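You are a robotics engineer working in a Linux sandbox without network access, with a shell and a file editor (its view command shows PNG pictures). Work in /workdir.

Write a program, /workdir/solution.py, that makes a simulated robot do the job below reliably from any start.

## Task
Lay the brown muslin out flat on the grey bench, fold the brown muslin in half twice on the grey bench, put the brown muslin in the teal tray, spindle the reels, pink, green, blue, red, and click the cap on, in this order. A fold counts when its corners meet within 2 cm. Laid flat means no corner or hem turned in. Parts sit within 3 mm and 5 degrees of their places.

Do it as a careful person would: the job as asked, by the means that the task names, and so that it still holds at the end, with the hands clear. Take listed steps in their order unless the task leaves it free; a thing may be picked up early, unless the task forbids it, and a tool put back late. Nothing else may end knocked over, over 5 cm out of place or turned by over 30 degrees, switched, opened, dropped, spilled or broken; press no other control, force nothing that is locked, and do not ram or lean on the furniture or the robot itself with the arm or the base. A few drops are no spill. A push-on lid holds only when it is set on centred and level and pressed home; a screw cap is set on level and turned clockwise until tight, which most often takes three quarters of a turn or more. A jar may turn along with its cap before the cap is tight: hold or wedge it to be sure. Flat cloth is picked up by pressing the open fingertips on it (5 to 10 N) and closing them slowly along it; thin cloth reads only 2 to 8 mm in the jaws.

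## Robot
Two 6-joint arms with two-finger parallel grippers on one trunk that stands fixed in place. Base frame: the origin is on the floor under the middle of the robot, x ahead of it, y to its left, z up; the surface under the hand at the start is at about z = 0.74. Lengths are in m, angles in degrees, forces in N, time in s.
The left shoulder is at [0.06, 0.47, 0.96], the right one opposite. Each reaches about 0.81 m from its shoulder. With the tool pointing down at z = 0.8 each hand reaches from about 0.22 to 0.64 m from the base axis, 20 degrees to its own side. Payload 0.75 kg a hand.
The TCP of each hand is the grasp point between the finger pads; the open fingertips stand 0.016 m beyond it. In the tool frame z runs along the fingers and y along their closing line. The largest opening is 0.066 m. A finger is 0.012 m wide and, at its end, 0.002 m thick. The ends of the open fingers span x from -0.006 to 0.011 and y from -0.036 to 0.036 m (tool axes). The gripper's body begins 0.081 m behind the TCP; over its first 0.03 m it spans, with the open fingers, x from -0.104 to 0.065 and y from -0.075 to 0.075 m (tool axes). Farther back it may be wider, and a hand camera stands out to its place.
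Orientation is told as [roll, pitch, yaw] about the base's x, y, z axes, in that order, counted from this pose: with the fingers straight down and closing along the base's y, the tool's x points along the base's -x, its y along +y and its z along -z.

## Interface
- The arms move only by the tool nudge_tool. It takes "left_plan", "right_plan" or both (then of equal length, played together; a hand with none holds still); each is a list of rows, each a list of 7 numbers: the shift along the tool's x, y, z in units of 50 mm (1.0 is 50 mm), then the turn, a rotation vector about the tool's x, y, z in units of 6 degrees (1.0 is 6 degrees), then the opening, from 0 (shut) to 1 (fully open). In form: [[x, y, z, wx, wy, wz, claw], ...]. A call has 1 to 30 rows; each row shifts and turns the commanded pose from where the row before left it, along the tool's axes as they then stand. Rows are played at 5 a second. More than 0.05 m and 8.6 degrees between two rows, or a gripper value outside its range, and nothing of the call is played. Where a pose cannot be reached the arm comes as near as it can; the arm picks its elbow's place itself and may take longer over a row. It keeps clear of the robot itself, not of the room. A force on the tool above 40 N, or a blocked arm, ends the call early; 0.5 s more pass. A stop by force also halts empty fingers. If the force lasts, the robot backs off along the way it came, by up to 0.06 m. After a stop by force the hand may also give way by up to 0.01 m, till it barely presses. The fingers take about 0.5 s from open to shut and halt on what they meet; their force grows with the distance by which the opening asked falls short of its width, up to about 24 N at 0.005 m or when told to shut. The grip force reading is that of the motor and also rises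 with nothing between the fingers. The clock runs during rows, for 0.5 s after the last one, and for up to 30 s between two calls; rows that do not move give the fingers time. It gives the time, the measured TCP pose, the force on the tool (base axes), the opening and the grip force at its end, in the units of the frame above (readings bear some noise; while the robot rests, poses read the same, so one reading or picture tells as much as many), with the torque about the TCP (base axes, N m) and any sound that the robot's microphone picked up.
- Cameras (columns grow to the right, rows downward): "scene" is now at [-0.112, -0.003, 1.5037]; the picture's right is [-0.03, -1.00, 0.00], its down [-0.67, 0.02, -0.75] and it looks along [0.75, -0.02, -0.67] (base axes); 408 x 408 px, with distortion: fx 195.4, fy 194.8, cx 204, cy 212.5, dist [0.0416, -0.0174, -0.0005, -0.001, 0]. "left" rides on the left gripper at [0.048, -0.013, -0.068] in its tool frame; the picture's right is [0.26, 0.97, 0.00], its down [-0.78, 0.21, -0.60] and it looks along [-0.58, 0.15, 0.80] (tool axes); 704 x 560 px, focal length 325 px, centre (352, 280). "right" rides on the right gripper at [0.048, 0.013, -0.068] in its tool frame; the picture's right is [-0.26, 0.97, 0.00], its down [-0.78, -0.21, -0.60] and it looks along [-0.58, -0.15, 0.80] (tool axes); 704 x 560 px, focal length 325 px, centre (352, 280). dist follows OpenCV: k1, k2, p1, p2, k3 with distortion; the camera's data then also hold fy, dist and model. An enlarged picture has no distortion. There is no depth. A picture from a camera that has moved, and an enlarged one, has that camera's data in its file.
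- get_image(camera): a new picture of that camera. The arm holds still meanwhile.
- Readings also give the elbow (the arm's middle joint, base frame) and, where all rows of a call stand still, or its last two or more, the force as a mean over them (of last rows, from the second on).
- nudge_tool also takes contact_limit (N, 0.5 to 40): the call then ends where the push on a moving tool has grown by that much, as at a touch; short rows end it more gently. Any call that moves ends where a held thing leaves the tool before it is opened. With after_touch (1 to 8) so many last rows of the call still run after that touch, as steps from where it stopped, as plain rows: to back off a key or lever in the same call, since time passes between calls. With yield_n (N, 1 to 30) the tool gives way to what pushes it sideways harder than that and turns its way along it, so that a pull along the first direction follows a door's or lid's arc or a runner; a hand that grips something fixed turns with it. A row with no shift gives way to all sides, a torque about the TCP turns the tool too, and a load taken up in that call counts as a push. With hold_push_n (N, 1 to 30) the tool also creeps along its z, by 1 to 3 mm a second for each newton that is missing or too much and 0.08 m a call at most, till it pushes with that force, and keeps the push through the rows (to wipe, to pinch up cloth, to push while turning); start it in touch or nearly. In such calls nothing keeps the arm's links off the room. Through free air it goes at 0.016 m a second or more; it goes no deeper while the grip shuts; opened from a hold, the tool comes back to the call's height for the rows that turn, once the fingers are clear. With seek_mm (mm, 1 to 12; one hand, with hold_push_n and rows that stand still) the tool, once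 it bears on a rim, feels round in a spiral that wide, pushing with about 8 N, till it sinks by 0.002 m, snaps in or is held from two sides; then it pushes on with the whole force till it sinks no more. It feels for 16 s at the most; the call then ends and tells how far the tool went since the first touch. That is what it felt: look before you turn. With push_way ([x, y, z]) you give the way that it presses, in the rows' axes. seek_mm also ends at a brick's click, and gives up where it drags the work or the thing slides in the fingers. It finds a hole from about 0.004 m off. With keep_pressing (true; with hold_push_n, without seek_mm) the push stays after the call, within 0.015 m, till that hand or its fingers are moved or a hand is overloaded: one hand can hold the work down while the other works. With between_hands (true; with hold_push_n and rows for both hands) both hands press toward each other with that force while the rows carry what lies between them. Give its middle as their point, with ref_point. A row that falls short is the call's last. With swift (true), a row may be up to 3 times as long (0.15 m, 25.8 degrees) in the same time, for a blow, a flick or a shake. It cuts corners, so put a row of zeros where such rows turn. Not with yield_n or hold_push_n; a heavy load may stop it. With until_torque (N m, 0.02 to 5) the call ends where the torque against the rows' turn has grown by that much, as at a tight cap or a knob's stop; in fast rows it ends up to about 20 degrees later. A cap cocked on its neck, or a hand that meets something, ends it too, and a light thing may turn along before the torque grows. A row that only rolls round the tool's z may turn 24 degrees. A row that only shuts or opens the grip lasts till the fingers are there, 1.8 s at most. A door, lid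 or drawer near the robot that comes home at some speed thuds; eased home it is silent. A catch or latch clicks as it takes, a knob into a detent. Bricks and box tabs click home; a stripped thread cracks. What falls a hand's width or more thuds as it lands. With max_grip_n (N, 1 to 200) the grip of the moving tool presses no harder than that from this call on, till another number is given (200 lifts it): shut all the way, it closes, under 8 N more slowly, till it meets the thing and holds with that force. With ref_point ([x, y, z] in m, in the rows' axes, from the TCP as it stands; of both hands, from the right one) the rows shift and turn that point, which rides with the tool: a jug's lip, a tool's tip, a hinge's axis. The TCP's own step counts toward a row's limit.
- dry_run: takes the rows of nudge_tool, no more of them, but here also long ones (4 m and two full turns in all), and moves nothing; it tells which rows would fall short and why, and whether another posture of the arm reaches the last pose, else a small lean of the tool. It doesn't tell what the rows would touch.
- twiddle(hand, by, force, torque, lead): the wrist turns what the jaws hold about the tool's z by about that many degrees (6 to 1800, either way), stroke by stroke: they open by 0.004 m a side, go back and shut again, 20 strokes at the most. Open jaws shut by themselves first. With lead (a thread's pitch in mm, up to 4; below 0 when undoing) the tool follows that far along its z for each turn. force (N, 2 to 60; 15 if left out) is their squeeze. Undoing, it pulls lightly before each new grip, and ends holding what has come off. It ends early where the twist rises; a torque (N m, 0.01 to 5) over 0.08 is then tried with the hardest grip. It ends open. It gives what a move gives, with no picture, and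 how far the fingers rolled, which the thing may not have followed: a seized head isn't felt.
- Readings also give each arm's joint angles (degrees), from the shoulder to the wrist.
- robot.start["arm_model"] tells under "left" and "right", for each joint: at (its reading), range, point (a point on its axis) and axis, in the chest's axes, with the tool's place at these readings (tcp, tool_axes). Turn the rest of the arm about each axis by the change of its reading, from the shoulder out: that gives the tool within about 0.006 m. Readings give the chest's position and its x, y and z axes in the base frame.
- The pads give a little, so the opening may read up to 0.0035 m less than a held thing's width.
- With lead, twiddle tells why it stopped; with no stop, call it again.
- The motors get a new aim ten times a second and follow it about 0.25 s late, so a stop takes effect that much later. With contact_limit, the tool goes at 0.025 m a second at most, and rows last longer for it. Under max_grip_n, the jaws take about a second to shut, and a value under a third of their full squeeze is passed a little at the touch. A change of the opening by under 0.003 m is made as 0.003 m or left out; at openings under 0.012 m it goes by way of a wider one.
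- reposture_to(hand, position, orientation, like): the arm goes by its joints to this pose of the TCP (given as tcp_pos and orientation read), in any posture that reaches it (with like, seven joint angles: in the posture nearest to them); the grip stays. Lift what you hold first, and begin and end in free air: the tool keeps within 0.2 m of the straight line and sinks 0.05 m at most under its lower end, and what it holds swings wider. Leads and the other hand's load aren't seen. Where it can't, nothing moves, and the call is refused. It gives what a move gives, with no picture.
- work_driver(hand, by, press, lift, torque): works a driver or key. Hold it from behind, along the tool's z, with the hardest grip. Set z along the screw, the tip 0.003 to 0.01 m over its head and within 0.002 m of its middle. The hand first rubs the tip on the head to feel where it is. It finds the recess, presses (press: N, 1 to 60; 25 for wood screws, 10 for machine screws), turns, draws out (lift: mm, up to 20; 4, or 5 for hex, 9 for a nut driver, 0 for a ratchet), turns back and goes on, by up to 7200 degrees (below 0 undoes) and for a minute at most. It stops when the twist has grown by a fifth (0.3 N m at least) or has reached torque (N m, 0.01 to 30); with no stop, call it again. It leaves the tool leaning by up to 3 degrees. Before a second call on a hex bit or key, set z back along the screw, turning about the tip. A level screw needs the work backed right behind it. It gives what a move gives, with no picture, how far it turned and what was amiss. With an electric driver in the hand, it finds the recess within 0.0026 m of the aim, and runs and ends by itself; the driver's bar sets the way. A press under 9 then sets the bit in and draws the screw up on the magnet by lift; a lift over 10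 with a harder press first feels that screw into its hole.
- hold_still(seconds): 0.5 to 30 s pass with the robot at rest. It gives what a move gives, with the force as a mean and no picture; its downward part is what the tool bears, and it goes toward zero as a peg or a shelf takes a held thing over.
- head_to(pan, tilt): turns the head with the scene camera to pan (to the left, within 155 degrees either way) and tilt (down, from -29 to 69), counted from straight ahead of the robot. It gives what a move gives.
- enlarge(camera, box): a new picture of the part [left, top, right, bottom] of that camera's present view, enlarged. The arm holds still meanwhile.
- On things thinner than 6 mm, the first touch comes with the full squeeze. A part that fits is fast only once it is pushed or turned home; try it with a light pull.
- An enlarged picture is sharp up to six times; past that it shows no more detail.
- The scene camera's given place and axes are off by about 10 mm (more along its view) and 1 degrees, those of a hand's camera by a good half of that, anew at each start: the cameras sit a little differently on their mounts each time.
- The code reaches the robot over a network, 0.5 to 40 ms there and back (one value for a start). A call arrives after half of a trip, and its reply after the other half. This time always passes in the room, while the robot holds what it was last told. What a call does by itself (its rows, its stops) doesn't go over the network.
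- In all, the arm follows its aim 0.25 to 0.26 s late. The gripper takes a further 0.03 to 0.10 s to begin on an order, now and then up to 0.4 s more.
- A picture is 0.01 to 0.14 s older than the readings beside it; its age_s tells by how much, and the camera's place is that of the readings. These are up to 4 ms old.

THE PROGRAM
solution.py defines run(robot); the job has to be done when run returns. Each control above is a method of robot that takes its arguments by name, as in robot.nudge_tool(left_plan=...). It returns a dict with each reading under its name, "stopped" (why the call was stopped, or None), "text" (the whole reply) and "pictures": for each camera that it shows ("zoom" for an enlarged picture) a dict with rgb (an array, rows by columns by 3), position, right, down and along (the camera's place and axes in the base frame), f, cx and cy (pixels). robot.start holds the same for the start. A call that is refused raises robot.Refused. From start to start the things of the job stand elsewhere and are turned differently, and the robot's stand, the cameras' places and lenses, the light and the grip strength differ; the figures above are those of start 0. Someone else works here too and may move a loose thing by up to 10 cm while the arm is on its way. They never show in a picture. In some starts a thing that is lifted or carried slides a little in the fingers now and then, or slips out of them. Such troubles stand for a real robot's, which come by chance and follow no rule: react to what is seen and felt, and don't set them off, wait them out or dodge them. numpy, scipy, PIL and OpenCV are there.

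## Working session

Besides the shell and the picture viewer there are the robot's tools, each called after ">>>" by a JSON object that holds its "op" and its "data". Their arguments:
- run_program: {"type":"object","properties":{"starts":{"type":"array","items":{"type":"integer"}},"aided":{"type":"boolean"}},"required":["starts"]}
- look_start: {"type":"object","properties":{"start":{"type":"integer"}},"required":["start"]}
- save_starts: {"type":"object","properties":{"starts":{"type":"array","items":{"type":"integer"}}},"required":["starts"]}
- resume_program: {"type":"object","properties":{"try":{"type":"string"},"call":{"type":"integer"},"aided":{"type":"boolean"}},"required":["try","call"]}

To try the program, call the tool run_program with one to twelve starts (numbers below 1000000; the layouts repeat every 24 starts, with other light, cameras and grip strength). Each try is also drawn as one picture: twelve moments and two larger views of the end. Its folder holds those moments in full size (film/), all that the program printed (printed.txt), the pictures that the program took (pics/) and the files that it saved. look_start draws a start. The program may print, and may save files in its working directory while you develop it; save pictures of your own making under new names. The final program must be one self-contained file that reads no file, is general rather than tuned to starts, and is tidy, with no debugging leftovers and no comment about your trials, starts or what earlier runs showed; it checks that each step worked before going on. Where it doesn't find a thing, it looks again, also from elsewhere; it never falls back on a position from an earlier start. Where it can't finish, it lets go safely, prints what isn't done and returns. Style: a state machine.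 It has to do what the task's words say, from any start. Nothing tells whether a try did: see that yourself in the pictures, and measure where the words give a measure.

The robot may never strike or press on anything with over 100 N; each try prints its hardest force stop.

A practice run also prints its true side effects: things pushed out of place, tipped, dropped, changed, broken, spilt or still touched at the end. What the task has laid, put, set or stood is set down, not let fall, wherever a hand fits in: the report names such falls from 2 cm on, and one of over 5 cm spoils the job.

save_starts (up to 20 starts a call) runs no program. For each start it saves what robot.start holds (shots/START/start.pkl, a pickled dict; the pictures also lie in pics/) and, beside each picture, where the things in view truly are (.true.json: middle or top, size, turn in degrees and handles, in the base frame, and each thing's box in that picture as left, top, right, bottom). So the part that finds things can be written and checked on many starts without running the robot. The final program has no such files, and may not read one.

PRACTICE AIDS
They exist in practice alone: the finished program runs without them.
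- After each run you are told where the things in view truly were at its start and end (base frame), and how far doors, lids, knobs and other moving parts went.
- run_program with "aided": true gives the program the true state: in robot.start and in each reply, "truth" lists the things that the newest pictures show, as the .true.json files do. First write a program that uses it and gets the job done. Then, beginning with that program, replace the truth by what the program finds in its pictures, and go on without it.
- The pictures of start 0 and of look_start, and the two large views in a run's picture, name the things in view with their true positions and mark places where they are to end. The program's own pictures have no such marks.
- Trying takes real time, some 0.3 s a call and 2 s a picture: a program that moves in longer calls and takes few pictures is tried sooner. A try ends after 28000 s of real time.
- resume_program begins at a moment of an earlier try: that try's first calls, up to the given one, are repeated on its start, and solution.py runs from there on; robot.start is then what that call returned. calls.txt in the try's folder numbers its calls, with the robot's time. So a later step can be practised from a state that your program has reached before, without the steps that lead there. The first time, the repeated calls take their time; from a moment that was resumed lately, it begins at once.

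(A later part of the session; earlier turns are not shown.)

```bash
cd /workdir; sed -n 1,420p src/g_muslin.py
```

```text
# ---------------------------------------------------------------- the muslin

# The open fingers of a grip stand on both sides of a tip ("across"), on the cloth ("on"), or just inside a straight "edge".
Grip = namedtuple("Grip", "kind target spot axes opening")

PINCH_OPENING, NARROW_PINCH, PINCH_PRESS = 0.042, 0.026, 6.0
BITE = 0.017            # a corner sticks out that far beyond a grip across it
EDGE_INSET = 0.012      # a grip at an edge lies that far inside it
TOP_INSET = 0.025       # and that far where it is to take the top layer alone
FLAP = 0.06             # a pinch leaves a kink, so it keeps that far from the corners
CLOSE_SPAN = 0.152      # between the fingertips, when they hold the second crease
CLOSE_LEAN = 24.0       # the right hand then leans that far, to leave room for the left
STRIP_WITHIN_REACH = 0.267      # the least x at which the right hand so reaches the hems
SQUARE_WITHIN_REACH = 0.438, 0.068      # the least x, and the y, of the second crease at which the left hand reaches the corners
TOP_PINCHES = 0.028, 0.023, 0.019       # openings of pinches that are to leave the lower layer lying
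TWO_LAYERS = 0.002              # the most that they read in the jaws
FOUR_LAYERS = 0.0024, 0.0075    # what they read; more is a fold that stands crosswise and holds them apart
PLEAT_PULL = 0.05       # the crease is drawn that far along the bench to raise a pleat
PLEAT_TAKE_UP = 0.034   # a pleat that stands at the middle of the hems shortens them by at least that much
PLEAT_OFF_MIDDLE = 0.0075       # and shifts their middle by no more than that
# Opening and height of fingers that close in on a pleat.
PLEAT_FUNNEL = ((0.05, 0.024), (0.034, 0.021), (0.022, 0.017), (0.015, 0.013))
# Distance still to go and height of a hand that lays a hanging cloth out behind it, in cloth lengths.
LAY_ROUTE = ((1.15, 1.06), (1.15, 0.92), (0.8, 0.85), (0.57, 0.64), (0.36, 0.43), (0.18, 0.22), (0.06, 0.1), (0.0, 0.055))
# Share of the way and height of a hand that trails a hanging cloth out.
TRAIL_ROUTE = ((0.0, 0.46), (0.15, 0.42), (0.4, 0.33), (0.65, 0.24), (0.85, 0.17), (1.0, 0.11))
# Distance from the bench's front edge, height and tilt of hands that lay the cloth out toward that edge, its flap beyond it.
FLAT_ROUTE = ((0.32, 0.31, 0), (0.32, 0.27, 0), (0.21, 0.25, 0), (0.14, 0.19, -5), (0.07, 0.125, -15), (0.01, 0.08, -25),
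              (-0.025, 0.055, -30), (-0.025, 0.018, -30))
# Distance from the bench's front edge and height of hands that hang the cloth before that edge and draw it up over it.
OPEN_DRAPE = ((0.07, 0.33), (0.02, 0.35), (-0.05, 0.35)), ((-0.05, 0.2), (0.05, 0.18), (0.14, 0.135), (0.24, 0.07), (0.3, 0.03), (0.325, 0.014))
FOLDED_DRAPE = ((0.07, 0.21), (-0.04, 0.21), (-0.04, 0.1)), ((0.03, 0.085), (0.1, 0.05), (0.155, 0.025), (0.175, 0.01))
# The same for the twice folded cloth, with the tilt of the right hand.
SQUARE_DRAPE = ((-0.035, 0.2, 0), (-0.035, 0.1, 0)), ((0.03, 0.088, 0), (0.1, 0.05, -12), (0.155, 0.025, -25), (0.182, 0.012, -25))
CORNER_BITES, FAN_BITE = (0.02, 0.017, 0.014, 0.011), 0.018     # how far the square's corners stick out beyond a grip across them
CORNER_PRESS = 5.0
NEAT_CORNER = 0.0018    # the hems are no more crooked than that where the four corners lie on each other
# Distance toward the square's middle and height of the hand that lifts it by its corners, and that lets its layers fall into line.
CORNER_LIFT = ((0.005, 0.05), (0.03, 0.13), (0.07, 0.27))
CORNER_RAISE = ((0.008, 0.05), (0.04, 0.125), (0.085, 0.175), (0.04, 0.125), (0.005, 0.055), (-0.006, 0.01))
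# Distance along the tray's diagonal from its middle, and height of that hand.
TRAY_ROUTE = ((-0.23, 0.27), (-0.23, 0.24), (-0.16, 0.2), (-0.08, 0.15), (0.0, 0.1), (0.06, 0.055), (0.108, 0.018))


def bench_pose(spot, axes, rise=0.0):
    """The pose with the fingertips that far above the spot."""
    return tip_pose(at_height(spot, BENCH_Z + 0.002 + rise + FINGERTIP_HALF_WIDTH * abs(axes[2, 0])), axes)


def tilted(axes, degrees):
    """The axes turned so that the fingers point that much farther ahead of the robot."""
    return turn([0.0, -np.radians(degrees), 0.0]) @ axes


def hover_pose(grip):
    """The pose from which the hand's camera sees the spot of the grip."""
    return bench_pose(grip.spot - 0.04 * grip.axes[:2, 2], grip.axes, 0.05)


class Muslin:
    """Spreading, folding and carrying the muslin on the free part of the bench."""

    def __init__(self, rig, front, right, posts):
        self.rig, self.front, self.right, self.posts = rig, front, right, posts
        self.place = np.array([front + 0.032, max(right + 0.02, -0.04)])    # of the near right corner, laid flat
        self.near = np.array([front + 0.2, right + 0.15])
        self.chance = np.random.default_rng(0)
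        self.moves = []         # what has been tried since the cloth was last opened up or lay flat

    # -- looking

    def see(self):
        """The cloth on the free part of the bench, or else anywhere on it."""
        chart, sheet = Chart((self.front - 0.002, -0.45), (0.95, self.right + 0.75), 0.0015), None
        for size, least in (((0.46, 0.6), 0.004), ((0.46, 1.3), 0.002)):
            view = self.rig.scene_view(at_height(rectangle((self.front + 0.21, self.right + 0.2), size, 0.0), BENCH_Z))
            with contextlib.suppress(Trouble):
                sheet = Sheet(view, chart, self.near, least)
            if sheet and view.sees(at_height(sheet.edge, BENCH_Z), 5).all():
                break
        if sheet is None:
            raise Trouble("the muslin is not in sight")
        self.near = sheet.middle
        snap(self.rig, sheet)  #D
        return sheet

    def see_close(self, hand, spot, radius=0.075):
        low = np.maximum(spot - radius, [self.front, -np.inf])
        view = self.rig.look(hand)
        save(f'h{self.rig.ncall:03d}', view)  #D
        return Sheet(view, Chart(low, spot + radius, radius / 110), spot, 0.0006)

    @staticmethod
    def lies_open(tip):
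        """Whether a corner is square and whole, rather than turned in."""
        return abs(tip.angle - 90) < 9 and tip.crooked < 0.007 and tip.blunt < 0.0115

    def is_flat(self, sheet):
        tips = sheet.corners(0.15)
        sides = [norm(a.corner - b.corner) for a, b in zip(tips, tips[1:] + tips[:1])]
        return all(map(self.lies_open, tips)) and min(sides) > CLOTH_SIDE - 0.018 and sheet.share > 0.95

    def is_flat_but_near(self, sheet):
        """Whether the cloth lies flat as far as it lies on the bench, but hangs over its edge."""
        _, right, left, _ = sheet.corners(0.12)
        hem, reach = left.corner - right.corner, (left.corner[0] + right.corner[0]) / 2 - self.front
        return (self.lies_open(left) and self.lies_open(right) and sheet.edge[:, 0].min() <= self.front + 0.003
                and norm(hem) > CLOTH_SIDE - 0.017 and abs(heading(hem) - 90) < 12 and sheet.share > 0.96 * min(reach / CLOTH_SIDE, 1.0)
                and 0.22 < min(left.corner[0], right.corner[0]) - self.front < CLOTH_SIDE + 0.012)

    @staticmethod
    def is_strip(sheet):
        """Whether the cloth lies folded once, if not well or with a pleat across it."""
        near_right, far_right, far_left, near_left = (tip.corner for tip in sheet.corners())
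        return (0.37 < sheet.share < 0.58 and norm(far_left - far_right) > 0.26 and abs(heading(far_left - far_right) - 90) < 25
                and max(abs(norm(end) - CLOTH_SIDE / 2) for end in (far_left - near_left, far_right - near_right)) < 0.025)

    def see_in_tray(self, tray):
        corners = rectangle(tray[:2], np.full(2, TRAY_SIZE - 0.008), tray[2])
        view = self.rig.scene_view(at_height(corners, BENCH_Z), 0.02)
        sheet = Sheet(view, Chart(corners.min(0), corners.max(0), 0.001), tray, 0.004, TRAY_FLOOR)
        snap(self.rig, sheet)  #D
        return sheet

    @staticmethod
    def is_folded(sheet, times, slack=0.0):
        """Whether the outline is that of the cloth folded so many times, edge on edge, with its crease across the bench."""
        tips = sheet.corners()
        over = np.array([norm(a.corner - b.corner) for a, b in zip(tips, tips[1:] + tips[:1])]) - np.tile(
            [CLOTH_SIDE / 2, CLOTH_SIDE / times], 2)
        log('   folded', times, f3(over * 1000, 0), f3(sheet.share * 2 ** times, 2))  #D
        return (all(50 < tip.angle < 118 and tip.blunt < 0.014 for tip in tips) and -0.018 - slack < over.min()
                and over.max() < 0.013 + slack and sheet.share * 2 ** times < 1.12)

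    @staticmethod
    def is_fanned(sheet):
        """Whether the cloth lies folded twice, but with its layers fanned out at the corners."""
        tips = sheet.corners()
        return (sheet.share < 0.29 and (tips[0].crooked > NEAT_CORNER or tips[0].angle > 105)
                and all(abs(norm(a.corner - b.corner) - CLOTH_SIDE / 2) < 0.03 for a, b in zip(tips, tips[1:] + tips[:1])))

    def lies_ready(self, sheet):
        """Whether the cloth lies flat, and where both hands can fold it."""
        return self.is_flat(sheet) and sheet.edge[:, 0].min() > self.front + 0.003 and all(self.side_grips(sheet).values())

    # -- taking hold

    def fits(self, hand, spot, axes, opening):
        fingers, pose = spot + np.outer((1, -1), opening / 2 * axes[:2, 1]), bench_pose(spot, axes)
        return (fingers[:, 0].min() > self.front + 0.002 and fingers[:, 1].min() > self.right - 0.065
                and platform_gap(pose) > 0.004 and all(clearance(hand, pose, width, self.posts) > 0.006 for width in (opening, opening / 2, 0)))

    def plan_grip(self, hand, sheet, target, yaw=None):
        """The cost of the best way for that hand to pinch the cloth at the target, and that grip; or None."""
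        arm, options = self.rig.arms[hand], []
        wanted = arm.heading_to(target) if yaw is None else yaw
        for turned in range(-60, 61, 15):
            spot = sheet.pinch_spot(target, wanted + turned, PINCH_OPENING)
            axes = None if spot is None else arm.level_grip(at_height(spot, BENCH_Z), wanted + turned)
            if axes is not None and self.fits(hand, spot, axes, PINCH_OPENING):
                options.append((abs(turned) / (100 if yaw is None else 30) + 100 * norm(spot - target) + (lean_of(axes) / 25) ** 2,
                                Grip("on", target, spot, axes, PINCH_OPENING)))
        return min(options, key=lambda option: option[0], default=None)

    @staticmethod
    def straddles(sheet, tip, yaw):
        """Spots and openings for a grip across the tip, the best first."""
        ways = ((sheet.straddle_spot(tip, yaw, opening, share * BITE), opening)
                for share in (1.0, 0.85, 0.7) for opening in (0.064, 0.054))
        return ((spot, opening) for spot, opening in ways if spot is not None)

    def plan_tip(self, hand, sheet, tip):
        """Like plan_grip, for a grip across the tip or else as near to it as can be."""
        arm, options = self.rig.arms[hand], [self.plan_grip(hand, sheet, tip.point)]
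        for turned in range(-110, 111, 10):
            yaw = arm.heading_to(tip.point) + turned
            askew = abs(wrap(yaw - heading(tip.inward), 180))
            for rank, (spot, opening) in enumerate(self.straddles(sheet, tip, yaw) if askew < 35 else ()):
                axes = arm.level_grip(at_height(spot, BENCH_Z), yaw)
                if axes is not None and self.fits(hand, spot, axes, opening):
                    options.append((askew / 40 + abs(turned) / 150 + rank / 5 + (lean_of(axes) / 25) ** 2,
                                    Grip("across", tip.point, spot, axes, opening)))
                    break
        return min(filter(None, options), key=lambda option: option[0], default=None)

    def edge_grip(self, hand, point, inward, yaw, inset=EDGE_INSET):
        """The grip just inside that point of an edge, or None."""
        spot = point + inset * inward
        axes = self.rig.arms[hand].level_grip(at_height(spot, BENCH_Z), yaw)
        if axes is None or not self.fits(hand, spot, axes, PINCH_OPENING):
            return None
        return Grip("edge", point, spot, axes, PINCH_OPENING)

    def side_grips(self, sheet, along=None, inset=EDGE_INSET):
        """The grips on the left and the right hem, that far from the near corners or else in the middle."""
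        near_right, far_right, far_left, near_left = sheet.corners()
        if along is None:
            points = {"left": (near_left.corner + far_left.corner) / 2, "right": (near_right.corner + far_right.corner) / 2}
        else:
            points = {"left": sheet.beside(near_left.index, -along), "right": sheet.beside(near_right.index, along)}
        return {h: self.edge_grip(h, points[h], inward, heading(inward), inset)
                for h in HANDS for inward in [unit(points[OTHER[h]] - points[h])]}

    def hover(self, grips):
        travel(self.rig, {h: hover_pose(g) for h, g in grips.items()}, 0.86, opening={h: FULL_OPENING for h in grips}, step=0.045)

    def aim(self, hand, grip):
        """The grip as the hand's own camera sees it from just above."""
        sheet = self.see_close(hand, grip.spot)
        if grip.kind == "edge":
            shift = sheet.edge_shift(grip.target, unit(grip.spot - grip.target), 0.0, 0.024)
            return grip._replace(target=grip.target + shift, spot=grip.spot + shift)
        tips = [tip for tip in sheet.tips(0.024) if grip.kind == "across" and norm(tip.point - grip.target) < 0.03]
        for tip in sorted(tips, key=lambda tip: norm(tip.point - grip.target)):
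            for spot, opening in self.straddles(sheet, tip, yaw_of(grip.axes)):
                if self.fits(hand, spot, grip.axes, opening):
                    return grip._replace(target=tip.point, spot=spot, opening=opening)
        for opening in (PINCH_OPENING, NARROW_PINCH):
            spot = sheet.pinch_spot(grip.spot, yaw_of(grip.axes), opening)
            if spot is not None and norm(spot - grip.spot) < 0.035 and self.fits(hand, spot, grip.axes, opening):
                return grip._replace(kind="on", spot=spot, opening=opening)
        raise Trouble("the muslin is not where it was seen")

    def holds(self, hand):
        return self.rig.jaws[hand] == 0 and self.rig.opening(hand) > 0.0002

    def pinch(self, hand, grip, press):
        """From just above, press the open fingertips down and shut them slowly; tells whether they caught the cloth."""
        rig = self.rig
        down = bench_pose(grip.spot, grip.axes, grip.opening / 2 * abs(grip.axes[2, 1]))
        rig.move({hand: (down[0] + 0.015 * UP, grip.axes)}, within=0.002, opening={hand: grip.opening})
        if norm(rig.pose(hand)[0] - down[0]) > 0.025:
            raise Trouble("a hand did not get down to the muslin")
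        rig.follow({hand: [down, rig.arms[hand].pressing_pose(*down, -0.7 * press * UP)]}, step=0.008, pressing=True)
        rig.set_jaws({hand: grip.opening}, rows=2, **pushing_down(rig, hand, press))
        log('  pressed', grip.kind, f3(grip.spot), 'yaw', round(yaw_of(grip.axes)), st(rig, hand))  #D
        for _ in range(4):
            if not rig.set_jaws({hand: 0.0}, rows=max(1 + int(rig.jaws[hand] / 0.007), 6), **pushing_down(rig, hand, press)):
                break
            rig.jaws[hand], rig.aim[hand] = rig.opening(hand), read_pose(rig.reading, hand)
        rig.follow({hand: [bench_pose(grip.spot, grip.axes, rise) for rise in (0.0, 0.015)]}, step=0.012)
        log('  shut', st(rig, hand)); save(f'g{rig.ncall:03d}', rig.look(hand))  #D
        if not self.holds(hand):
            rig.move({hand: hover_pose(grip)}, opening={hand: FULL_OPENING})
        return self.holds(hand)

    def take(self, hand, grip):
        """Aim from above and take the cloth; gives the grip as it was made."""
        for _ in range(3):
            grip = self.aim(hand, grip)
            if self.pinch(hand, grip, PINCH_PRESS - (grip.kind == "across")):
                return grip
        raise Trouble("the fingers did not catch the muslin")

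    # -- carrying

    def carry(self, routes, step=0.03, within=None):
        """Take the cloth through waypoints (tip, axes), the hands leaning as far as their arms need."""
        rig = self.rig
        poses = {h: [reachable_pose(rig, h, tip, axes) for tip, axes in route] for h, route in routes.items()}
        stopped = rig.follow(poses, step=step) or rig.correct({h: route[-1] for h, route in poses.items()}, within)
        if stopped or not all(self.holds(hand) for hand in routes):
            raise Trouble("the muslin slipped out of the fingers")

    def glide(self, goals, step=0.035):
        """Carry the cloth straight to each hand's (tip, axes)."""
        rig, routes = self.rig, {}
        shares = np.linspace(0, 1, 2 + int(max(norm(tip - rig.tip(h)) for h, (tip, _) in goals.items()) / 0.07))[1:]
        for hand, (tip, axes) in goals.items():
            here, now, last = rig.tip(hand), rig.pose(hand)[1], reachable_pose(rig, hand, tip, axes)[1]
            routes[hand] = [(here + t * (tip - here), now @ turn(t * rotvec_of(now.T @ last))) for t in shares]
        self.carry(routes, step)

    def stretch(self, most):
        """Move the hands apart until the cloth holds them back; tells how far apart they keep it taut."""
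        rig, gain = self.rig, 0.016
        while True:
            apart = rig.tip("left") - rig.tip("right")
            if norm(apart) > most - 0.008:
                return min(norm(apart), most)
            self.carry({h: [(rig.tip(h) + SIDE[h] * 0.008 * unit(apart), rig.pose(h)[1])] for h in HANDS})
            gain, last = norm(rig.tip("left") - rig.tip("right")) - norm(apart), gain
            log('   stretch', f3(norm(apart) + gain), f3(gain), f3(rig.force('right')[1] - rig.force('left')[1], 1))  #D
            if gain + last < 0.0225:
                return norm(apart) - 0.004

    def let_go(self, hands, opening=0.04, rows=2):
        """Open the hands where they are and lift them off."""
        rig = self.rig
        rig.set_jaws({h: opening for h in hands}, rows)
        rig.follow({h: [reachable_pose(rig, h, rig.tip(h) + 0.05 * UP, rig.pose(h)[1])] for h in hands}, step=0.02)

    def release(self, hands, opening=0.04, rows=2):
        self.let_go(hands, opening, rows)
        park(self.rig, hands)

    def put_down(self):
        """Bring whatever the hands still hold of the cloth well onto the free part of the bench, and let go."""
        rig = self.rig
        holding = [h for h in HANDS if rig.jaws[h] == 0]
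        with contextlib.suppress(Trouble):
            park(rig, [OTHER[h] for h in holding if OTHER[h] not in holding])
        if any(rig.tip(h)[2] > BENCH_Z + 0.03 or rig.tip(h)[0] < self.front for h in holding):
            middle = np.mean([rig.tip(h)[:2] for h in holding], 0)
            inward = np.clip(middle, self.place + (0.1, 0.08), self.place + (0.16, 0.2)) - middle
            routes = {}
            for hand in holding:
                tip, axes = rig.tip(hand), rig.pose(hand)[1] if len(holding) == 2 else pointing(yaw_of(rig.pose(hand)[1]))
                routes[hand] = [reachable_pose(rig, hand, at_height(tip[:2] + shift, z), axes) for shift, z in (
                    (inward / 2, max(tip[2], BENCH_Z + 0.3)), (inward, max(tip[2], BENCH_Z + 0.3)), (inward + (0.05, 0.0), BENCH_Z + 0.03))]
            rig.follow(routes)
        if holding:
            self.release(holding)

    # -- spreading

    def open_further(self, sheet):
        """One step toward flat: lay the cloth flat if its near hem lies open, lay it out by any hem that shows, or open it up.

        A move that has not helped is not repeated for ever. A corner that is turned in opens only when the cloth is turned over."""
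        near_right, far_right, far_left, near_left = sheet.corners()
        hem, moves = near_left.corner - near_right.corner, self.moves
        hem_lies_open = (norm(hem) > CLOTH_SIDE - 0.02 and abs(heading(hem) - 90) < 30
                         and max(corner_doubt(near_left), corner_doubt(near_right)) < 2.5)
        corner_turned_in = moves[-1:] not in ([], ["hem"], ["open"]) and sheet.share > 0.96 and not self.is_flat(sheet)
        middle = (far_left.corner[1] + far_right.corner[1]) / 2
        if self.is_flat_but_near(sheet) and middle < self.place[1] + CLOTH_SIDE / 2 + 0.015 and moves[-2:] != ["slide"] * 2:
            moves.append("slide")
            self.slide(sheet, middle)
        elif self.is_strip(sheet) and moves.count("unfold") < 2 and all(self.side_grips(sheet, FLAP, TOP_INSET).values()):
            moves.append("unfold")
            self.lay_flat(self.take_top_layer(self.side_grips(sheet, FLAP, TOP_INSET)), CLOTH_SIDE - 2 * TOP_INSET)
        elif (hem_lies_open and sheet.share > 0.6 and not corner_turned_in and moves[-2:] != ["flat"] * 2 and moves.count("flat") < 5
              and all(self.side_grips(sheet, FLAP).values())):
            moves.append("flat")
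            grips = self.take_both(self.side_grips(sheet, FLAP))
            self.lay_flat(grips, norm(grips["left"].spot - grips["right"].spot))
        elif sheet.share > 0.55 and moves.count("hem") < 3 and (grips := self.plan_hem(sheet)):
            moves.append("hem")
            self.take_both(grips)
            self.lay_by_hem(sheet)
        elif choice := self.choose_top_layer(sheet) or self.choose_tip(sheet, sheet.tips(), ["left"]):
            moves[:] = ["open"]
            self.open_up(sheet, self.take_one(*choice))
        else:
            self.fetch(sheet)

    def choose_top_layer(self, sheet):
        """The left hand and its pinch on the top layer of a cloth that still lies folded twice, or None."""
        if self.moves or not self.is_folded(sheet, 2, slack=0.02):
            return None
        plan = self.plan_grip("left", sheet, sheet.corners()[0].corner + (0.045, 0.035))
        return plan and ("left", plan[1])

    def choose_tip(self, sheet, tips, hands):
        """A hand and its grip at whichever of the tips looks most like a corner, or None."""
        choices = [(plan[0] / 3 + corner_doubt(tip) / 2 - 25 * norm(tip.point - sheet.middle) + self.chance.random(), hand, plan[1])
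                   for tip in tips for hand in hands for plan in [self.plan_tip(hand, sheet, tip)] if plan]
        return min(choices, key=lambda choice: choice[0])[1:] if choices else None

    def take_one(self, hand, grip):
        if grip is None:
            raise Trouble("the muslin is out of reach")
        other = self.rig.pose(OTHER[hand])
        if min(hands_apart({hand: pose, OTHER[hand]: other}) for pose in (hover_pose(grip), bench_pose(grip.spot, grip.axes))) < 0.025:
            raise Trouble("the other hand is in the way")
        self.hover({hand: grip})
        return self.take(hand, grip)

    def trail(self, hand, sheet, grip, first, last):
        """Hang the cloth up by the hand that holds it, and trail it out between two places, the gripped tip ahead."""
        ahead = self.rig.arms[hand].heading_to((first + last) / 2)
        yaw = yaw_of(grip.axes) + heading(first - last) - heading(grip.spot - grip.target)
        axes = pointing(ahead + np.clip(wrap(yaw - ahead), -100, 100))
        route = [(at_height(first + t * (last - first), BENCH_Z + up), axes) for t, up in TRAIL_ROUTE]
        self.glide({hand: (at_height((self.rig.tip(hand)[:2] + sheet.middle) / 2, BENCH_Z + 0.22), pointing(ahead))})
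        self.glide({hand: route[0]})
        self.carry({hand: route[1:]}, step=0.025)

    def lay_down(self, hand):
        self.glide({hand: (at_height(self.rig.tip(hand), BENCH_Z + 0.03), pointing(yaw_of(self.rig.pose(hand)[1])))})
        self.release([hand])

    def fetch(self, sheet):
        """Lift the cloth with whichever hand reaches it, and lay it on the free part of the bench."""
        choice = self.choose_tip(sheet, sheet.tips(), HANDS)
        if choice is None:
            plans = [(*plan, hand) for hand in HANDS for point in sheet.edge[::25] for plan in [self.plan_grip(hand, sheet, point)] if plan]
            choice = min(plans, key=lambda plan: plan[0] + self.chance.random())[:0:-1] if plans else ("left", None)
        grip = self.take_one(*choice)
        self.trail(choice[0], sheet, grip, *np.array([[self.front + 0.08, self.right + 0.09], [self.front + 0.26, self.right + 0.1]]))
        self.lay_down(choice[0])

    def take_crosswise(self, sheet, grip):
        """Trail the cloth out from the left hand. It then ends in a corner, and the right hand takes the far hem beside that."""
        first, last = np.array([self.front + 0.1, self.right + 0.05]), np.array([self.front + 0.21, self.right + 0.47])
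        for _ in range(3):
            self.trail("left", sheet, grip, first, last)
            sheet = self.see()
            end = sheet.tip_toward(heading(first - last))
            hem = sheet.beside(end.index, 0.1) - sheet.beside(end.index, 0.04)
            plan = (self.plan_grip("right", sheet, sheet.beside(end.index, 0.075), heading(hem) - 90)
                    or self.plan_grip("right", sheet, sheet.beside(end.index, -FLAP)))
            log('  trail', f3(norm(end.point - last)), plan and f3(plan[0]))  #D
            if plan and norm(end.point - last) > 0.3:
                self.take_one("right", plan[1])
                return
            self.lay_down("left")
            sheet = self.see()
            grip = self.take_one(*self.choose_tip(sheet, [sheet.tip_toward(heading(first - last))], ["left"]) or ("left", None))
        raise Trouble("the muslin does not trail out")

    def open_up(self, sheet, grip):
        """Lay the cloth out as a triangle; the left hand then changes over to the hem that juts out of it.

        The right hand keeps its corner hanging free, since it would stay creased if it were folded under."""
        rig = self.rig
        self.take_crosswise(sheet, grip)
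```

```bash
cd /workdir; sed -n 420,900p src/g_muslin.py
```

```text
        self.take_crosswise(sheet, grip)
        apart = np.clip(norm(rig.tip("left") - rig.tip("right")) - 0.02, 0.22, 0.38)
        axes = {h: pointing(-SIDE[h] * 35) for h in HANDS}
        self.glide({h: (np.array([self.front + 0.08, self.right + 0.22 + SIDE[h] * apart / 2, BENCH_Z + 0.3]), axes[h])
                    for h in HANDS})
        apart = self.stretch(0.43)
        lowest = {"left": 0.0, "right": FLAP + 0.02}
        routes = {h: [(np.array([self.front + 0.31 - 0.25 * back, self.right + 0.04 + apart * (h == "left"),
                                 BENCH_Z + max(0.25 * up, lowest[h])]), axes[h]) for back, up in LAY_ROUTE] for h in HANDS}
        self.glide({h: route[0] for h, route in routes.items()})
        self.carry({h: route[1:] for h, route in routes.items()}, step=0.022)
        self.release(["left"])
        checkpoint(JOB[0], 'triangle')  #D
        sheet = self.see()
        tip = sheet.tip_toward(162).index
        inward = perp(unit(sheet.beside(tip, -0.02) - sheet.beside(tip, -0.1)))
        self.take_one("left", self.edge_grip("left", sheet.beside(tip, -FLAP), inward, heading(inward)))
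        self.lay_by_hem(sheet)

    def plan_hem(self, sheet):
        """Both hands' grips beside the part of the outline that looks most like a hem, or None."""
        choices = []
        for a, b in itertools.permutations(sheet.tips(), 2):
            length, inward = norm(b.point - a.point), perp(unit(b.point - a.point))
            bow = np.abs((sheet.arc(a.index, b.index) - a.point) @ inward).max()
            rest = sheet.arc(b.index, a.index)
            rest = rest[(rest - a.point) @ inward > FLAP - 0.005]
            if not (0.24 < length < 0.365 and bow < 0.04 and len(rest)):
                continue
            right, left = sorted((rest[0], rest[-1]), key=lambda point: point[1])
            plans = {hand: self.plan_grip(hand, sheet, point, heading(left - right) - 90)
                     for hand, point in (("left", left), ("right", right))}
            log('  hem', f3(a.point), f3(b.point), [p and f3(p[0], 1) for p in plans.values()])  #D
            if all(plans.values()) and hands_apart({h: hover_pose(grip) for h, (_, grip) in plans.items()}) > 0.03:
                doubt = abs(length - 0.338) / 0.03 + bow / 0.012 + corner_doubt(a) + corner_doubt(b) - 2 * inward[0]
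                choices.append((doubt + sum(cost for cost, _ in plans.values()) / 4 + self.chance.random(),
                                {h: grip for h, (_, grip) in plans.items()}))
        return min(choices, key=lambda choice: choice[0])[1] if choices else None

    def take_both(self, grips):
        if not all(grips.values()):
            raise Trouble("the muslin is out of reach")
        self.hover(grips)
        return {hand: self.take(hand, grip) for hand, grip in grips.items()}

    def take_top_layer(self, grips):
        """Like take_both, with ever smaller pinches until the jaws read no more than the top layer."""
        rig = self.rig
        self.hover(grips)
        for hand, grip in grips.items():
            for opening in TOP_PINCHES:
                grips[hand] = grip = self.aim(hand, grip)
                if self.pinch(hand, grip._replace(opening=opening), PINCH_PRESS - 1.0):
                    if rig.opening(hand) <= TWO_LAYERS or opening == TOP_PINCHES[-1]:
                        break
                    self.let_go([hand], 0.022)
                    rig.move({hand: hover_pose(grip)}, opening={hand: FULL_OPENING})
            else:
                raise Trouble("the fingers did not catch the top layer")
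        return grips

    def lay_by_hem(self, sheet):
        """Hang the cloth from both hands and draw it over the bench's edge, so that its lower hem lies open."""
        rig = self.rig
        span = (rig.tip("left") - rig.tip("right"))[:2]
        apart, centre, middle = norm(span) - 0.015, rig.tip("right")[:2] + span / 2, self.place[1] + CLOTH_SIDE / 2 + 0.005
        axes = {h: pointing(np.clip(wrap(yaw_of(rig.pose(h)[1]) + 90 - heading(span)), -80, 80)) for h in HANDS}
        lifted = {h: (at_height(centre + SIDE[h] * apart / 2 * unit(span) + 0.4 * (sheet.middle - centre), BENCH_Z + 0.15),
                      pointing(yaw_of(rig.pose(h)[1]))) for h in HANDS}
        if all(rig.arms[h].leaned_to_reach(*lifted[h]) is not None for h in HANDS):
            self.glide(lifted)
        self.glide({h: (np.array([self.front + 0.12, middle + SIDE[h] * apart / 2, BENCH_Z + 0.33]), axes[h]) for h in HANDS})
        log('  lay rough', f3(apart))  #D
        apart, (hang, draw) = self.stretch(CLOTH_SIDE - 0.03), OPEN_DRAPE
        reach = 1 - 1.3 * max(CLOTH_SIDE - 0.05 - apart, 0.0)       # the farther left the right hand is, the less far ahead it gets
        self.drape(middle, apart, axes, (hang, [(reach * x, up) for x, up in draw]))
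        self.release(HANDS)

    def lay_flat(self, grips, span):
        """Lay the cloth out toward the robot, with the flap beyond the grips hanging over the edge, and draw that up."""
        apart, middle = span - 0.002, self.place[1] + CLOTH_SIDE / 2 - 0.015
        self.glide({h: (at_height(grip.spot + (0.06, 0.0), BENCH_Z + 0.16), grip.axes) for h, grip in grips.items()})
        routes = {h: [(np.array([self.front + x, middle + SIDE[h] * apart / 2, BENCH_Z + up]), tilted(pointing(-SIDE[h] * 90), tilt))
                      for x, up, tilt in FLAT_ROUTE] for h in HANDS}
        log('  lay fine', f3(apart))  #D
        self.glide({h: route[0] for h, route in routes.items()})
        self.carry({h: route[1:] for h, route in routes.items()}, step=0.022)
        checkpoint(JOB[0], 'overhang')  #D
        sheet = self.see()
        if sheet.share < 0.47:
            raise Trouble("the muslin has not opened out")
        self.slide(sheet, middle)

    def slide(self, sheet, middle):
        """Press the fingertips on the cloth behind its far corners, and slide it on until it lies well on the bench.

        The strokes draw apart a little, which keeps the cloth taut between them."""
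        rig, strokes = self.rig, {}
        for hand, behind in (("left", 0.04), ("right", 0.07)):
            side = sheet.edge[SIDE[hand] * (sheet.edge[:, 1] - middle) > 0.08]
            far = max(side[:, 0].max(initial=0.0), self.front + 0.21)
            spots = [np.array([x - behind, middle + SIDE[hand] * (CLOTH_SIDE / 2 - inset)])
                     for x, inset in zip(np.linspace(far, self.place[0] + CLOTH_SIDE, 5), (0.04, 0.029, 0.026, 0.024, 0.022))]
            axes = reachable_pose(rig, hand, at_height(spots[-1], BENCH_Z + 0.002), pointing(rig.arms[hand].heading_to(spots[2])))[1]
            strokes[hand] = [rig.arms[hand].pressing_pose(*bench_pose(spot, axes), -(2.5 + lean_of(axes) / 10) * UP) for spot in spots]
        for hand, ((place, axes), *_) in strokes.items():
            if rig.jaws[hand] == 0:
                self.let_go([hand], 0.03)
            travel(rig, {hand: (place + 0.025 * UP, axes)}, 0.83, opening={hand: 0.008})
            rig.follow({hand: [(place, axes)]}, step=0.01, pressing=True)
            log('  press', st(rig, hand))  #D
        rig.follow({h: stroke[1:] for h, stroke in strokes.items()}, step=0.012, pressing=True)
        log('  drawn', *[st(rig, h) for h in HANDS])  #D
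        rig.follow({h: [(stroke[-1][0] + 0.05 * UP, stroke[-1][1])] for h, stroke in strokes.items()}, step=0.015)
        park(rig)

    def drape(self, middle, apart, axes, route):
        """Hang the cloth in front of the bench and draw it up over the edge, which strokes its hem out."""
        for part, step in zip(route, (0.03, 0.023)):
            self.carry({h: [(np.array([self.front + x, middle + SIDE[h] * apart / 2, BENCH_Z + up]), axes[h]) for x, up in part]
                        for h in HANDS}, step)

    # -- folding

    def fold_once(self, sheet):
        """Lift the cloth by the middles of two hems, so that its halves hang together, and lay them down."""
        grips = self.take_both(self.side_grips(sheet))
        apart = min(norm(grips["left"].spot - grips["right"].spot) - 0.002, CLOTH_SIDE - 0.026)
        checkpoint(JOB[0], 'gripped')  #D
        self.carry({h: [(at_height(grip.spot, BENCH_Z + up), grip.axes) for up in (0.08, 0.2)] for h, grip in grips.items()}, 0.025)
        peek(self.rig, 'lifted')  #D
        hang, draw = FOLDED_DRAPE
        draw += ((draw[-1][0] + max(STRIP_WITHIN_REACH - self.front, 0.001), draw[-1][1]),)
        self.drape(self.right + 0.16, apart, {h: pointing(-SIDE[h] * 90) for h in HANDS}, (hang, draw))
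        self.release(HANDS, 0.03, rows=4)
        peek(self.rig, 'once')  #D

    def raise_pleat(self, sheet):
        """Pinch the middle of the first crease and draw it along the bench, which raises a pleat through both layers.

        Gives the right hand's grip at the other end of the pleat."""
        near_right, far_right, far_left, near_left = (tip.corner for tip in sheet.corners())
        crease = (far_left + far_right) / 2
        hems = (near_left + near_right) / 2
        along = unit(crease - hems)
        left = self.take_one("left", self.edge_grip("left", crease, -along, heading(along), 0.009))
        start = self.rig.tip("left")[:2]
        self.carry({"left": [(at_height(start + way * along, BENCH_Z + 0.008), left.axes) for way in (0.0, PLEAT_PULL)]}, 0.02)
        near_right, _, _, near_left = (tip.corner for tip in self.see().corners())
        middle = (near_left + near_right) / 2
        log('  pleat', f3(CLOTH_SIDE - norm(near_left - near_right)), f3((middle - hems) @ perp(along)))  #D
        if CLOTH_SIDE - norm(near_left - near_right) < PLEAT_TAKE_UP or abs((middle - hems) @ perp(along)) > PLEAT_OFF_MIDDLE:
            raise Trouble("no upright pleat has risen in the middle of the strip")
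        spot = middle + 0.015 * along
        axes = reachable_pose(self.rig, "right", at_height(spot, BENCH_Z + 0.003), pointing(heading(along), CLOSE_LEAN))[1]
        return Grip("edge", middle, spot, axes, PLEAT_FUNNEL[0][0])

    def take_pleat(self, grip):
        """Shut the right hand's fingers round the pleat without pressing on it, which would drag the top layer.

        They narrow as they come down, which stands the pleat upright, and shut at its foot."""
        rig = self.rig
        self.hover({"right": grip})
        spot = grip.spot + self.see_close("right", grip.spot).edge_shift(grip.target, unit(grip.spot - grip.target), 0.03, 0.06)
        funnel = [(*bench_pose(spot, grip.axes, rise), width) for width, rise in PLEAT_FUNNEL for _ in range(2)]
        for rise in (0.003, 0.001):
            rig.move({"right": funnel[0][:2]}, within=0.0015, opening={"right": grip.opening}, step=0.015)
            rig.play({"right": funnel[2:]})
            save(f'g{rig.ncall:03d}', rig.look("right"))  #D
            rig.move({"right": bench_pose(spot, grip.axes, rise)}, within=0.0015, step=0.005)
            rig.set_jaws({"right": 0.0})
            log('  pleat shut', st(rig, "right")); save(f'g{rig.ncall:03d}', rig.look("right"))  #D
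            if FOUR_LAYERS[0] <= rig.opening("right") <= FOUR_LAYERS[1]:
                return
            rig.set_jaws({"right": funnel[-1][2]})
        raise Trouble("the fingers did not catch all layers")

    def fold_twice(self, sheet):
        """Lift the strip by the middles of its long edges, turn it in the air and lay it down as a square.

        A pinch at the hems would take the top layer alone, so the right hand takes a pleat that the left has raised."""
        self.take_pleat(self.raise_pleat(sheet))
        peek(self.rig, 'ridge')  #D
        checkpoint(JOB[0], 'gripped2')  #D
        self.drape_square()

    def drape_square(self):
        """Lift the cloth by its second crease, turn it, hang it before the bench's edge and draw it up over that."""
        left, right = (self.rig.tip(h) for h in HANDS)
        start, yaw, apart = (left + right)[:2] / 2, heading(left - right), min(norm(left - right) - 0.002, CLOSE_SPAN)
        edge = np.array([self.front, SQUARE_WITHIN_REACH[1]])

        def carry(stations, step):
            self.carry({h: [(at_height(middle + SIDE[h] * apart / 2 * toward(way), BENCH_Z + up),
                             tilted(pointing(way, CLOSE_LEAN), tilt) if h == "right" else pointing(way))
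                            for middle, up, way, tilt in stations] for h in HANDS}, step)

        carry([(start, up, yaw, 0) for up in (0.11, 0.2)], 0.023)
        peek(self.rig, 'lifted', PAIRS[1]); log('  lifted w', self.rig.opening('left'), self.rig.opening('right'), f3(self.rig.tip('left') - self.rig.tip('right'))); save(f'g{self.rig.ncall:03d}', self.rig.look('right'))  #D
        carry([(start + t * (edge + (0.07, 0.0) - start), 0.2, yaw + t * (90 - yaw), 0) for t in (0.25, 0.5, 0.75, 1.0)], 0.022)
        hang, draw = SQUARE_DRAPE
        draw += ((max(SQUARE_WITHIN_REACH[0] - self.front, draw[-1][0] + 0.014), *draw[-1][1:]),)
        for part, step in ((hang, 0.03), (draw, 0.022)):
            carry([(edge + (x, 0.0), up, 90, tilt) for x, up, tilt in part], step)
        self.release(HANDS, 0.03, rows=4)
        peek(self.rig, 'laid', PAIRS[1])  #D

    def corner_grip(self, sheet, yaw):
        """The left hand's deepest grip across the four corners of the folded square.

        Where they are fanned out too widely for that, one finger stands on the lower layers that stick out."""
        inward, tip = -toward(yaw), sheet.tip_toward(yaw).point
        depth, aside = (sheet.edge - tip) @ inward, (sheet.edge - tip) @ perp(inward)
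        bands = {bite: aside[depth < bite + FINGERTIP_HALF_WIDTH] for bite in (*CORNER_BITES, FAN_BITE)}
        bite = next((bite for bite in CORNER_BITES if np.ptp(bands[bite]) < FULL_OPENING - 0.006), FAN_BITE)
        spot = tip + bite * inward + (bands[bite].min() + min(np.ptp(bands[bite]), FULL_OPENING - 0.006) / 2) * perp(inward)
        axes = self.rig.arms["left"].level_grip(at_height(spot, BENCH_Z), yaw)
        log('  bite', bite, f3(np.ptp(bands[bite])), f3(spot))  #D
        if axes is None or not self.fits("left", spot, axes, FULL_OPENING):
            raise Trouble("the corners of the muslin are out of reach")
        return Grip("across", tip, spot, axes, FULL_OPENING)

    def lift_by_corners(self, sheet, route):
        """Take all four corners of the folded square in one grip, which brings and keeps them together."""
        yaw = heading(sheet.middle - sheet.corners()[2].corner)
        grip = self.corner_grip(sheet, yaw)
        self.hover({"left": grip})
        for _ in range(3):
            grip = self.corner_grip(self.see_close("left", grip.spot), yaw)
            if self.pinch("left", grip, CORNER_PRESS):
                peek(self.rig, 'corners', PAIRS[1])  #D
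                self.carry({"left": [(at_height(grip.spot - back * toward(yaw), BENCH_Z + up), grip.axes) for back, up in route]}, 0.02)
                peek(self.rig, 'lifted', PAIRS[1]); save(f'g{self.rig.ncall:03d}', self.rig.look('left')); log('  lifted', st(self.rig, 'left'))  #D
                return
        raise Trouble("the fingers did not catch the corners")

    def neaten(self, sheet):
        self.lift_by_corners(sheet, CORNER_RAISE)
        self.release(["left"], 0.03, rows=4)
        peek(self.rig, 'neat', PAIRS[1])  #D

    # -- the tray

    def lay_in_tray(self, sheet, tray):
        """Lift the square by its corners and draw it into the tray, over the tray's near left corner."""
        self.lift_by_corners(sheet, CORNER_LIFT)
        way = tray[2] - 45
        route = [(at_height(tray[:2] + along * toward(way), BENCH_Z + up), pointing(way)) for along, up in TRAY_ROUTE]
        self.glide({"left": route[0]}, 0.025)
        self.carry({"left": route[1:]}, 0.018)
        self.release(["left"], 0.03, rows=4)
        peek(self.rig, 'laid', PAIRS[1])  #D

    def take_off(self, sheet, tray):
        """Lift the cloth off the tray."""
        posts = self.posts
        self.posts = posts + [(*point, 0.006, BENCH_Z + TRAY_HEIGHT) for point in
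                              polygon_edges(rectangle(tray[:2], np.full(2, TRAY_SIZE - 0.005), tray[2]), 0.0, 22, 0.0)[0][:, :2]]
        try:
            self.fetch(sheet)
        finally:
            self.posts = posts
```

```bash
cd /workdir; cat src/e_handling.py
```

```text
# ---------------------------------------------------------------- moves that several steps share

PARKED = {"left": (np.array([0.31, 0.50, 1.04]), pointing(0)), "right": (np.array([0.36, -0.42, 1.02]), pointing(0))}


def reachable_pose(rig, hand, tip, axes):
    """The pose with the fingertips at tip, leaned from these axes as far as the arm needs, its body clear of the bench."""
    leaned = rig.arms[hand].leaned_to_reach(np.asarray(tip, float), axes)
    if leaned is None:
        raise Trouble(f"the {hand} hand cannot reach {np.round(tip, 2)}")
    place, _ = tip_pose(tip, leaned)
    return place + UP * max(0.008 - clearance(hand, (place, leaned), 0.0, ()), 0.0), leaned


def travel(rig, goals, height, **options):
    """Go up to that height, across, and down to the goals."""
    routes = {}
    for hand, (place, axes) in goals.items():
        here, now = rig.pose(hand)
        routes[hand] = [reachable_pose(rig, hand, at_height(p + a @ FINGERTIP, max(height, (p + a @ FINGERTIP)[2])), a)
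                        for p, a in ((here, now), (place, axes))] + [(place, axes)]
    stopped = rig.follow(routes, **options)
    if stopped or any(norm(rig.pose(hand)[0] - place) > 0.025 for hand, (place, _) in goals.items()):
        raise Trouble(f"a hand did not get to its goal ({stopped or 'fell short'})")


def park(rig, hands=HANDS):
    away = [h for h in hands if norm(rig.pose(h)[0] - PARKED[h][0]) > 0.03]
    if away:
        travel(rig, {h: PARKED[h] for h in away}, 0.93, step=0.045)


def withdraw(rig):
    """Open and park both hands, by way of their joints if there is no straight way."""
    rig.set_jaws({h: np.clip(rig.opening(h) + 0.014, 0.03, FULL_OPENING) for h in HANDS})
    for hand in HANDS:
        try:
            park(rig, [hand])
        except Trouble:
            place, axes = rig.pose(hand)
            rig.move({hand: (at_height(place, max(place[2], 0.98)), axes)})
            rig.call("reposture_to", hand=hand, position=[float(x) for x in PARKED[hand][0]], orientation=[0.0, 0.0, 0.0])
            rig.aim[hand], rig.lead[hand] = read_pose(rig.reading, hand), np.zeros(6)


def pushing_down(rig, hand, force):
    return {"hold_push_n": force, "push_way": [float(x) for x in -rig.pose(hand)[1][2]]}


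def slide_tray(rig, tray, goals):
    """Take the tray by its left wall and slide it through the goals (x, y, yaw)."""
    def grip(pose, z):
        outward = perp(toward(pose[2]))
        return tip_pose(at_height(pose[:2] + outward * (TRAY_SIZE / 2 - 0.003), z), pointing(pose[2]))

    low = BENCH_Z + 0.017
    travel(rig, {"left": grip(tray, low + 0.035)}, 0.88, opening={"left": 0.028})
    rig.move({"left": grip(tray, low + 0.03)}, within=0.002)
    stopped = rig.move({"left": grip(tray, low)}, step=0.015)
    rig.set_jaws({"left": 0.0}, rows=2)
    log('  tray gripped', st(rig, 'left'))  #D
    held = not stopped and 0.002 < rig.opening("left") < 0.009
    if held:
        rig.follow({"left": [grip(goal, low) for goal in goals]}, step=0.018)
        rig.move({"left": grip(goals[-1], low)}, step=0.015)
    rig.set_jaws({"left": 0.022})
    place, axes = rig.pose("left")
    rig.move({"left": (place + 0.06 * UP, axes)})
    park(rig)
    if not held:
        raise Trouble("the fingers missed the tray's wall")
```

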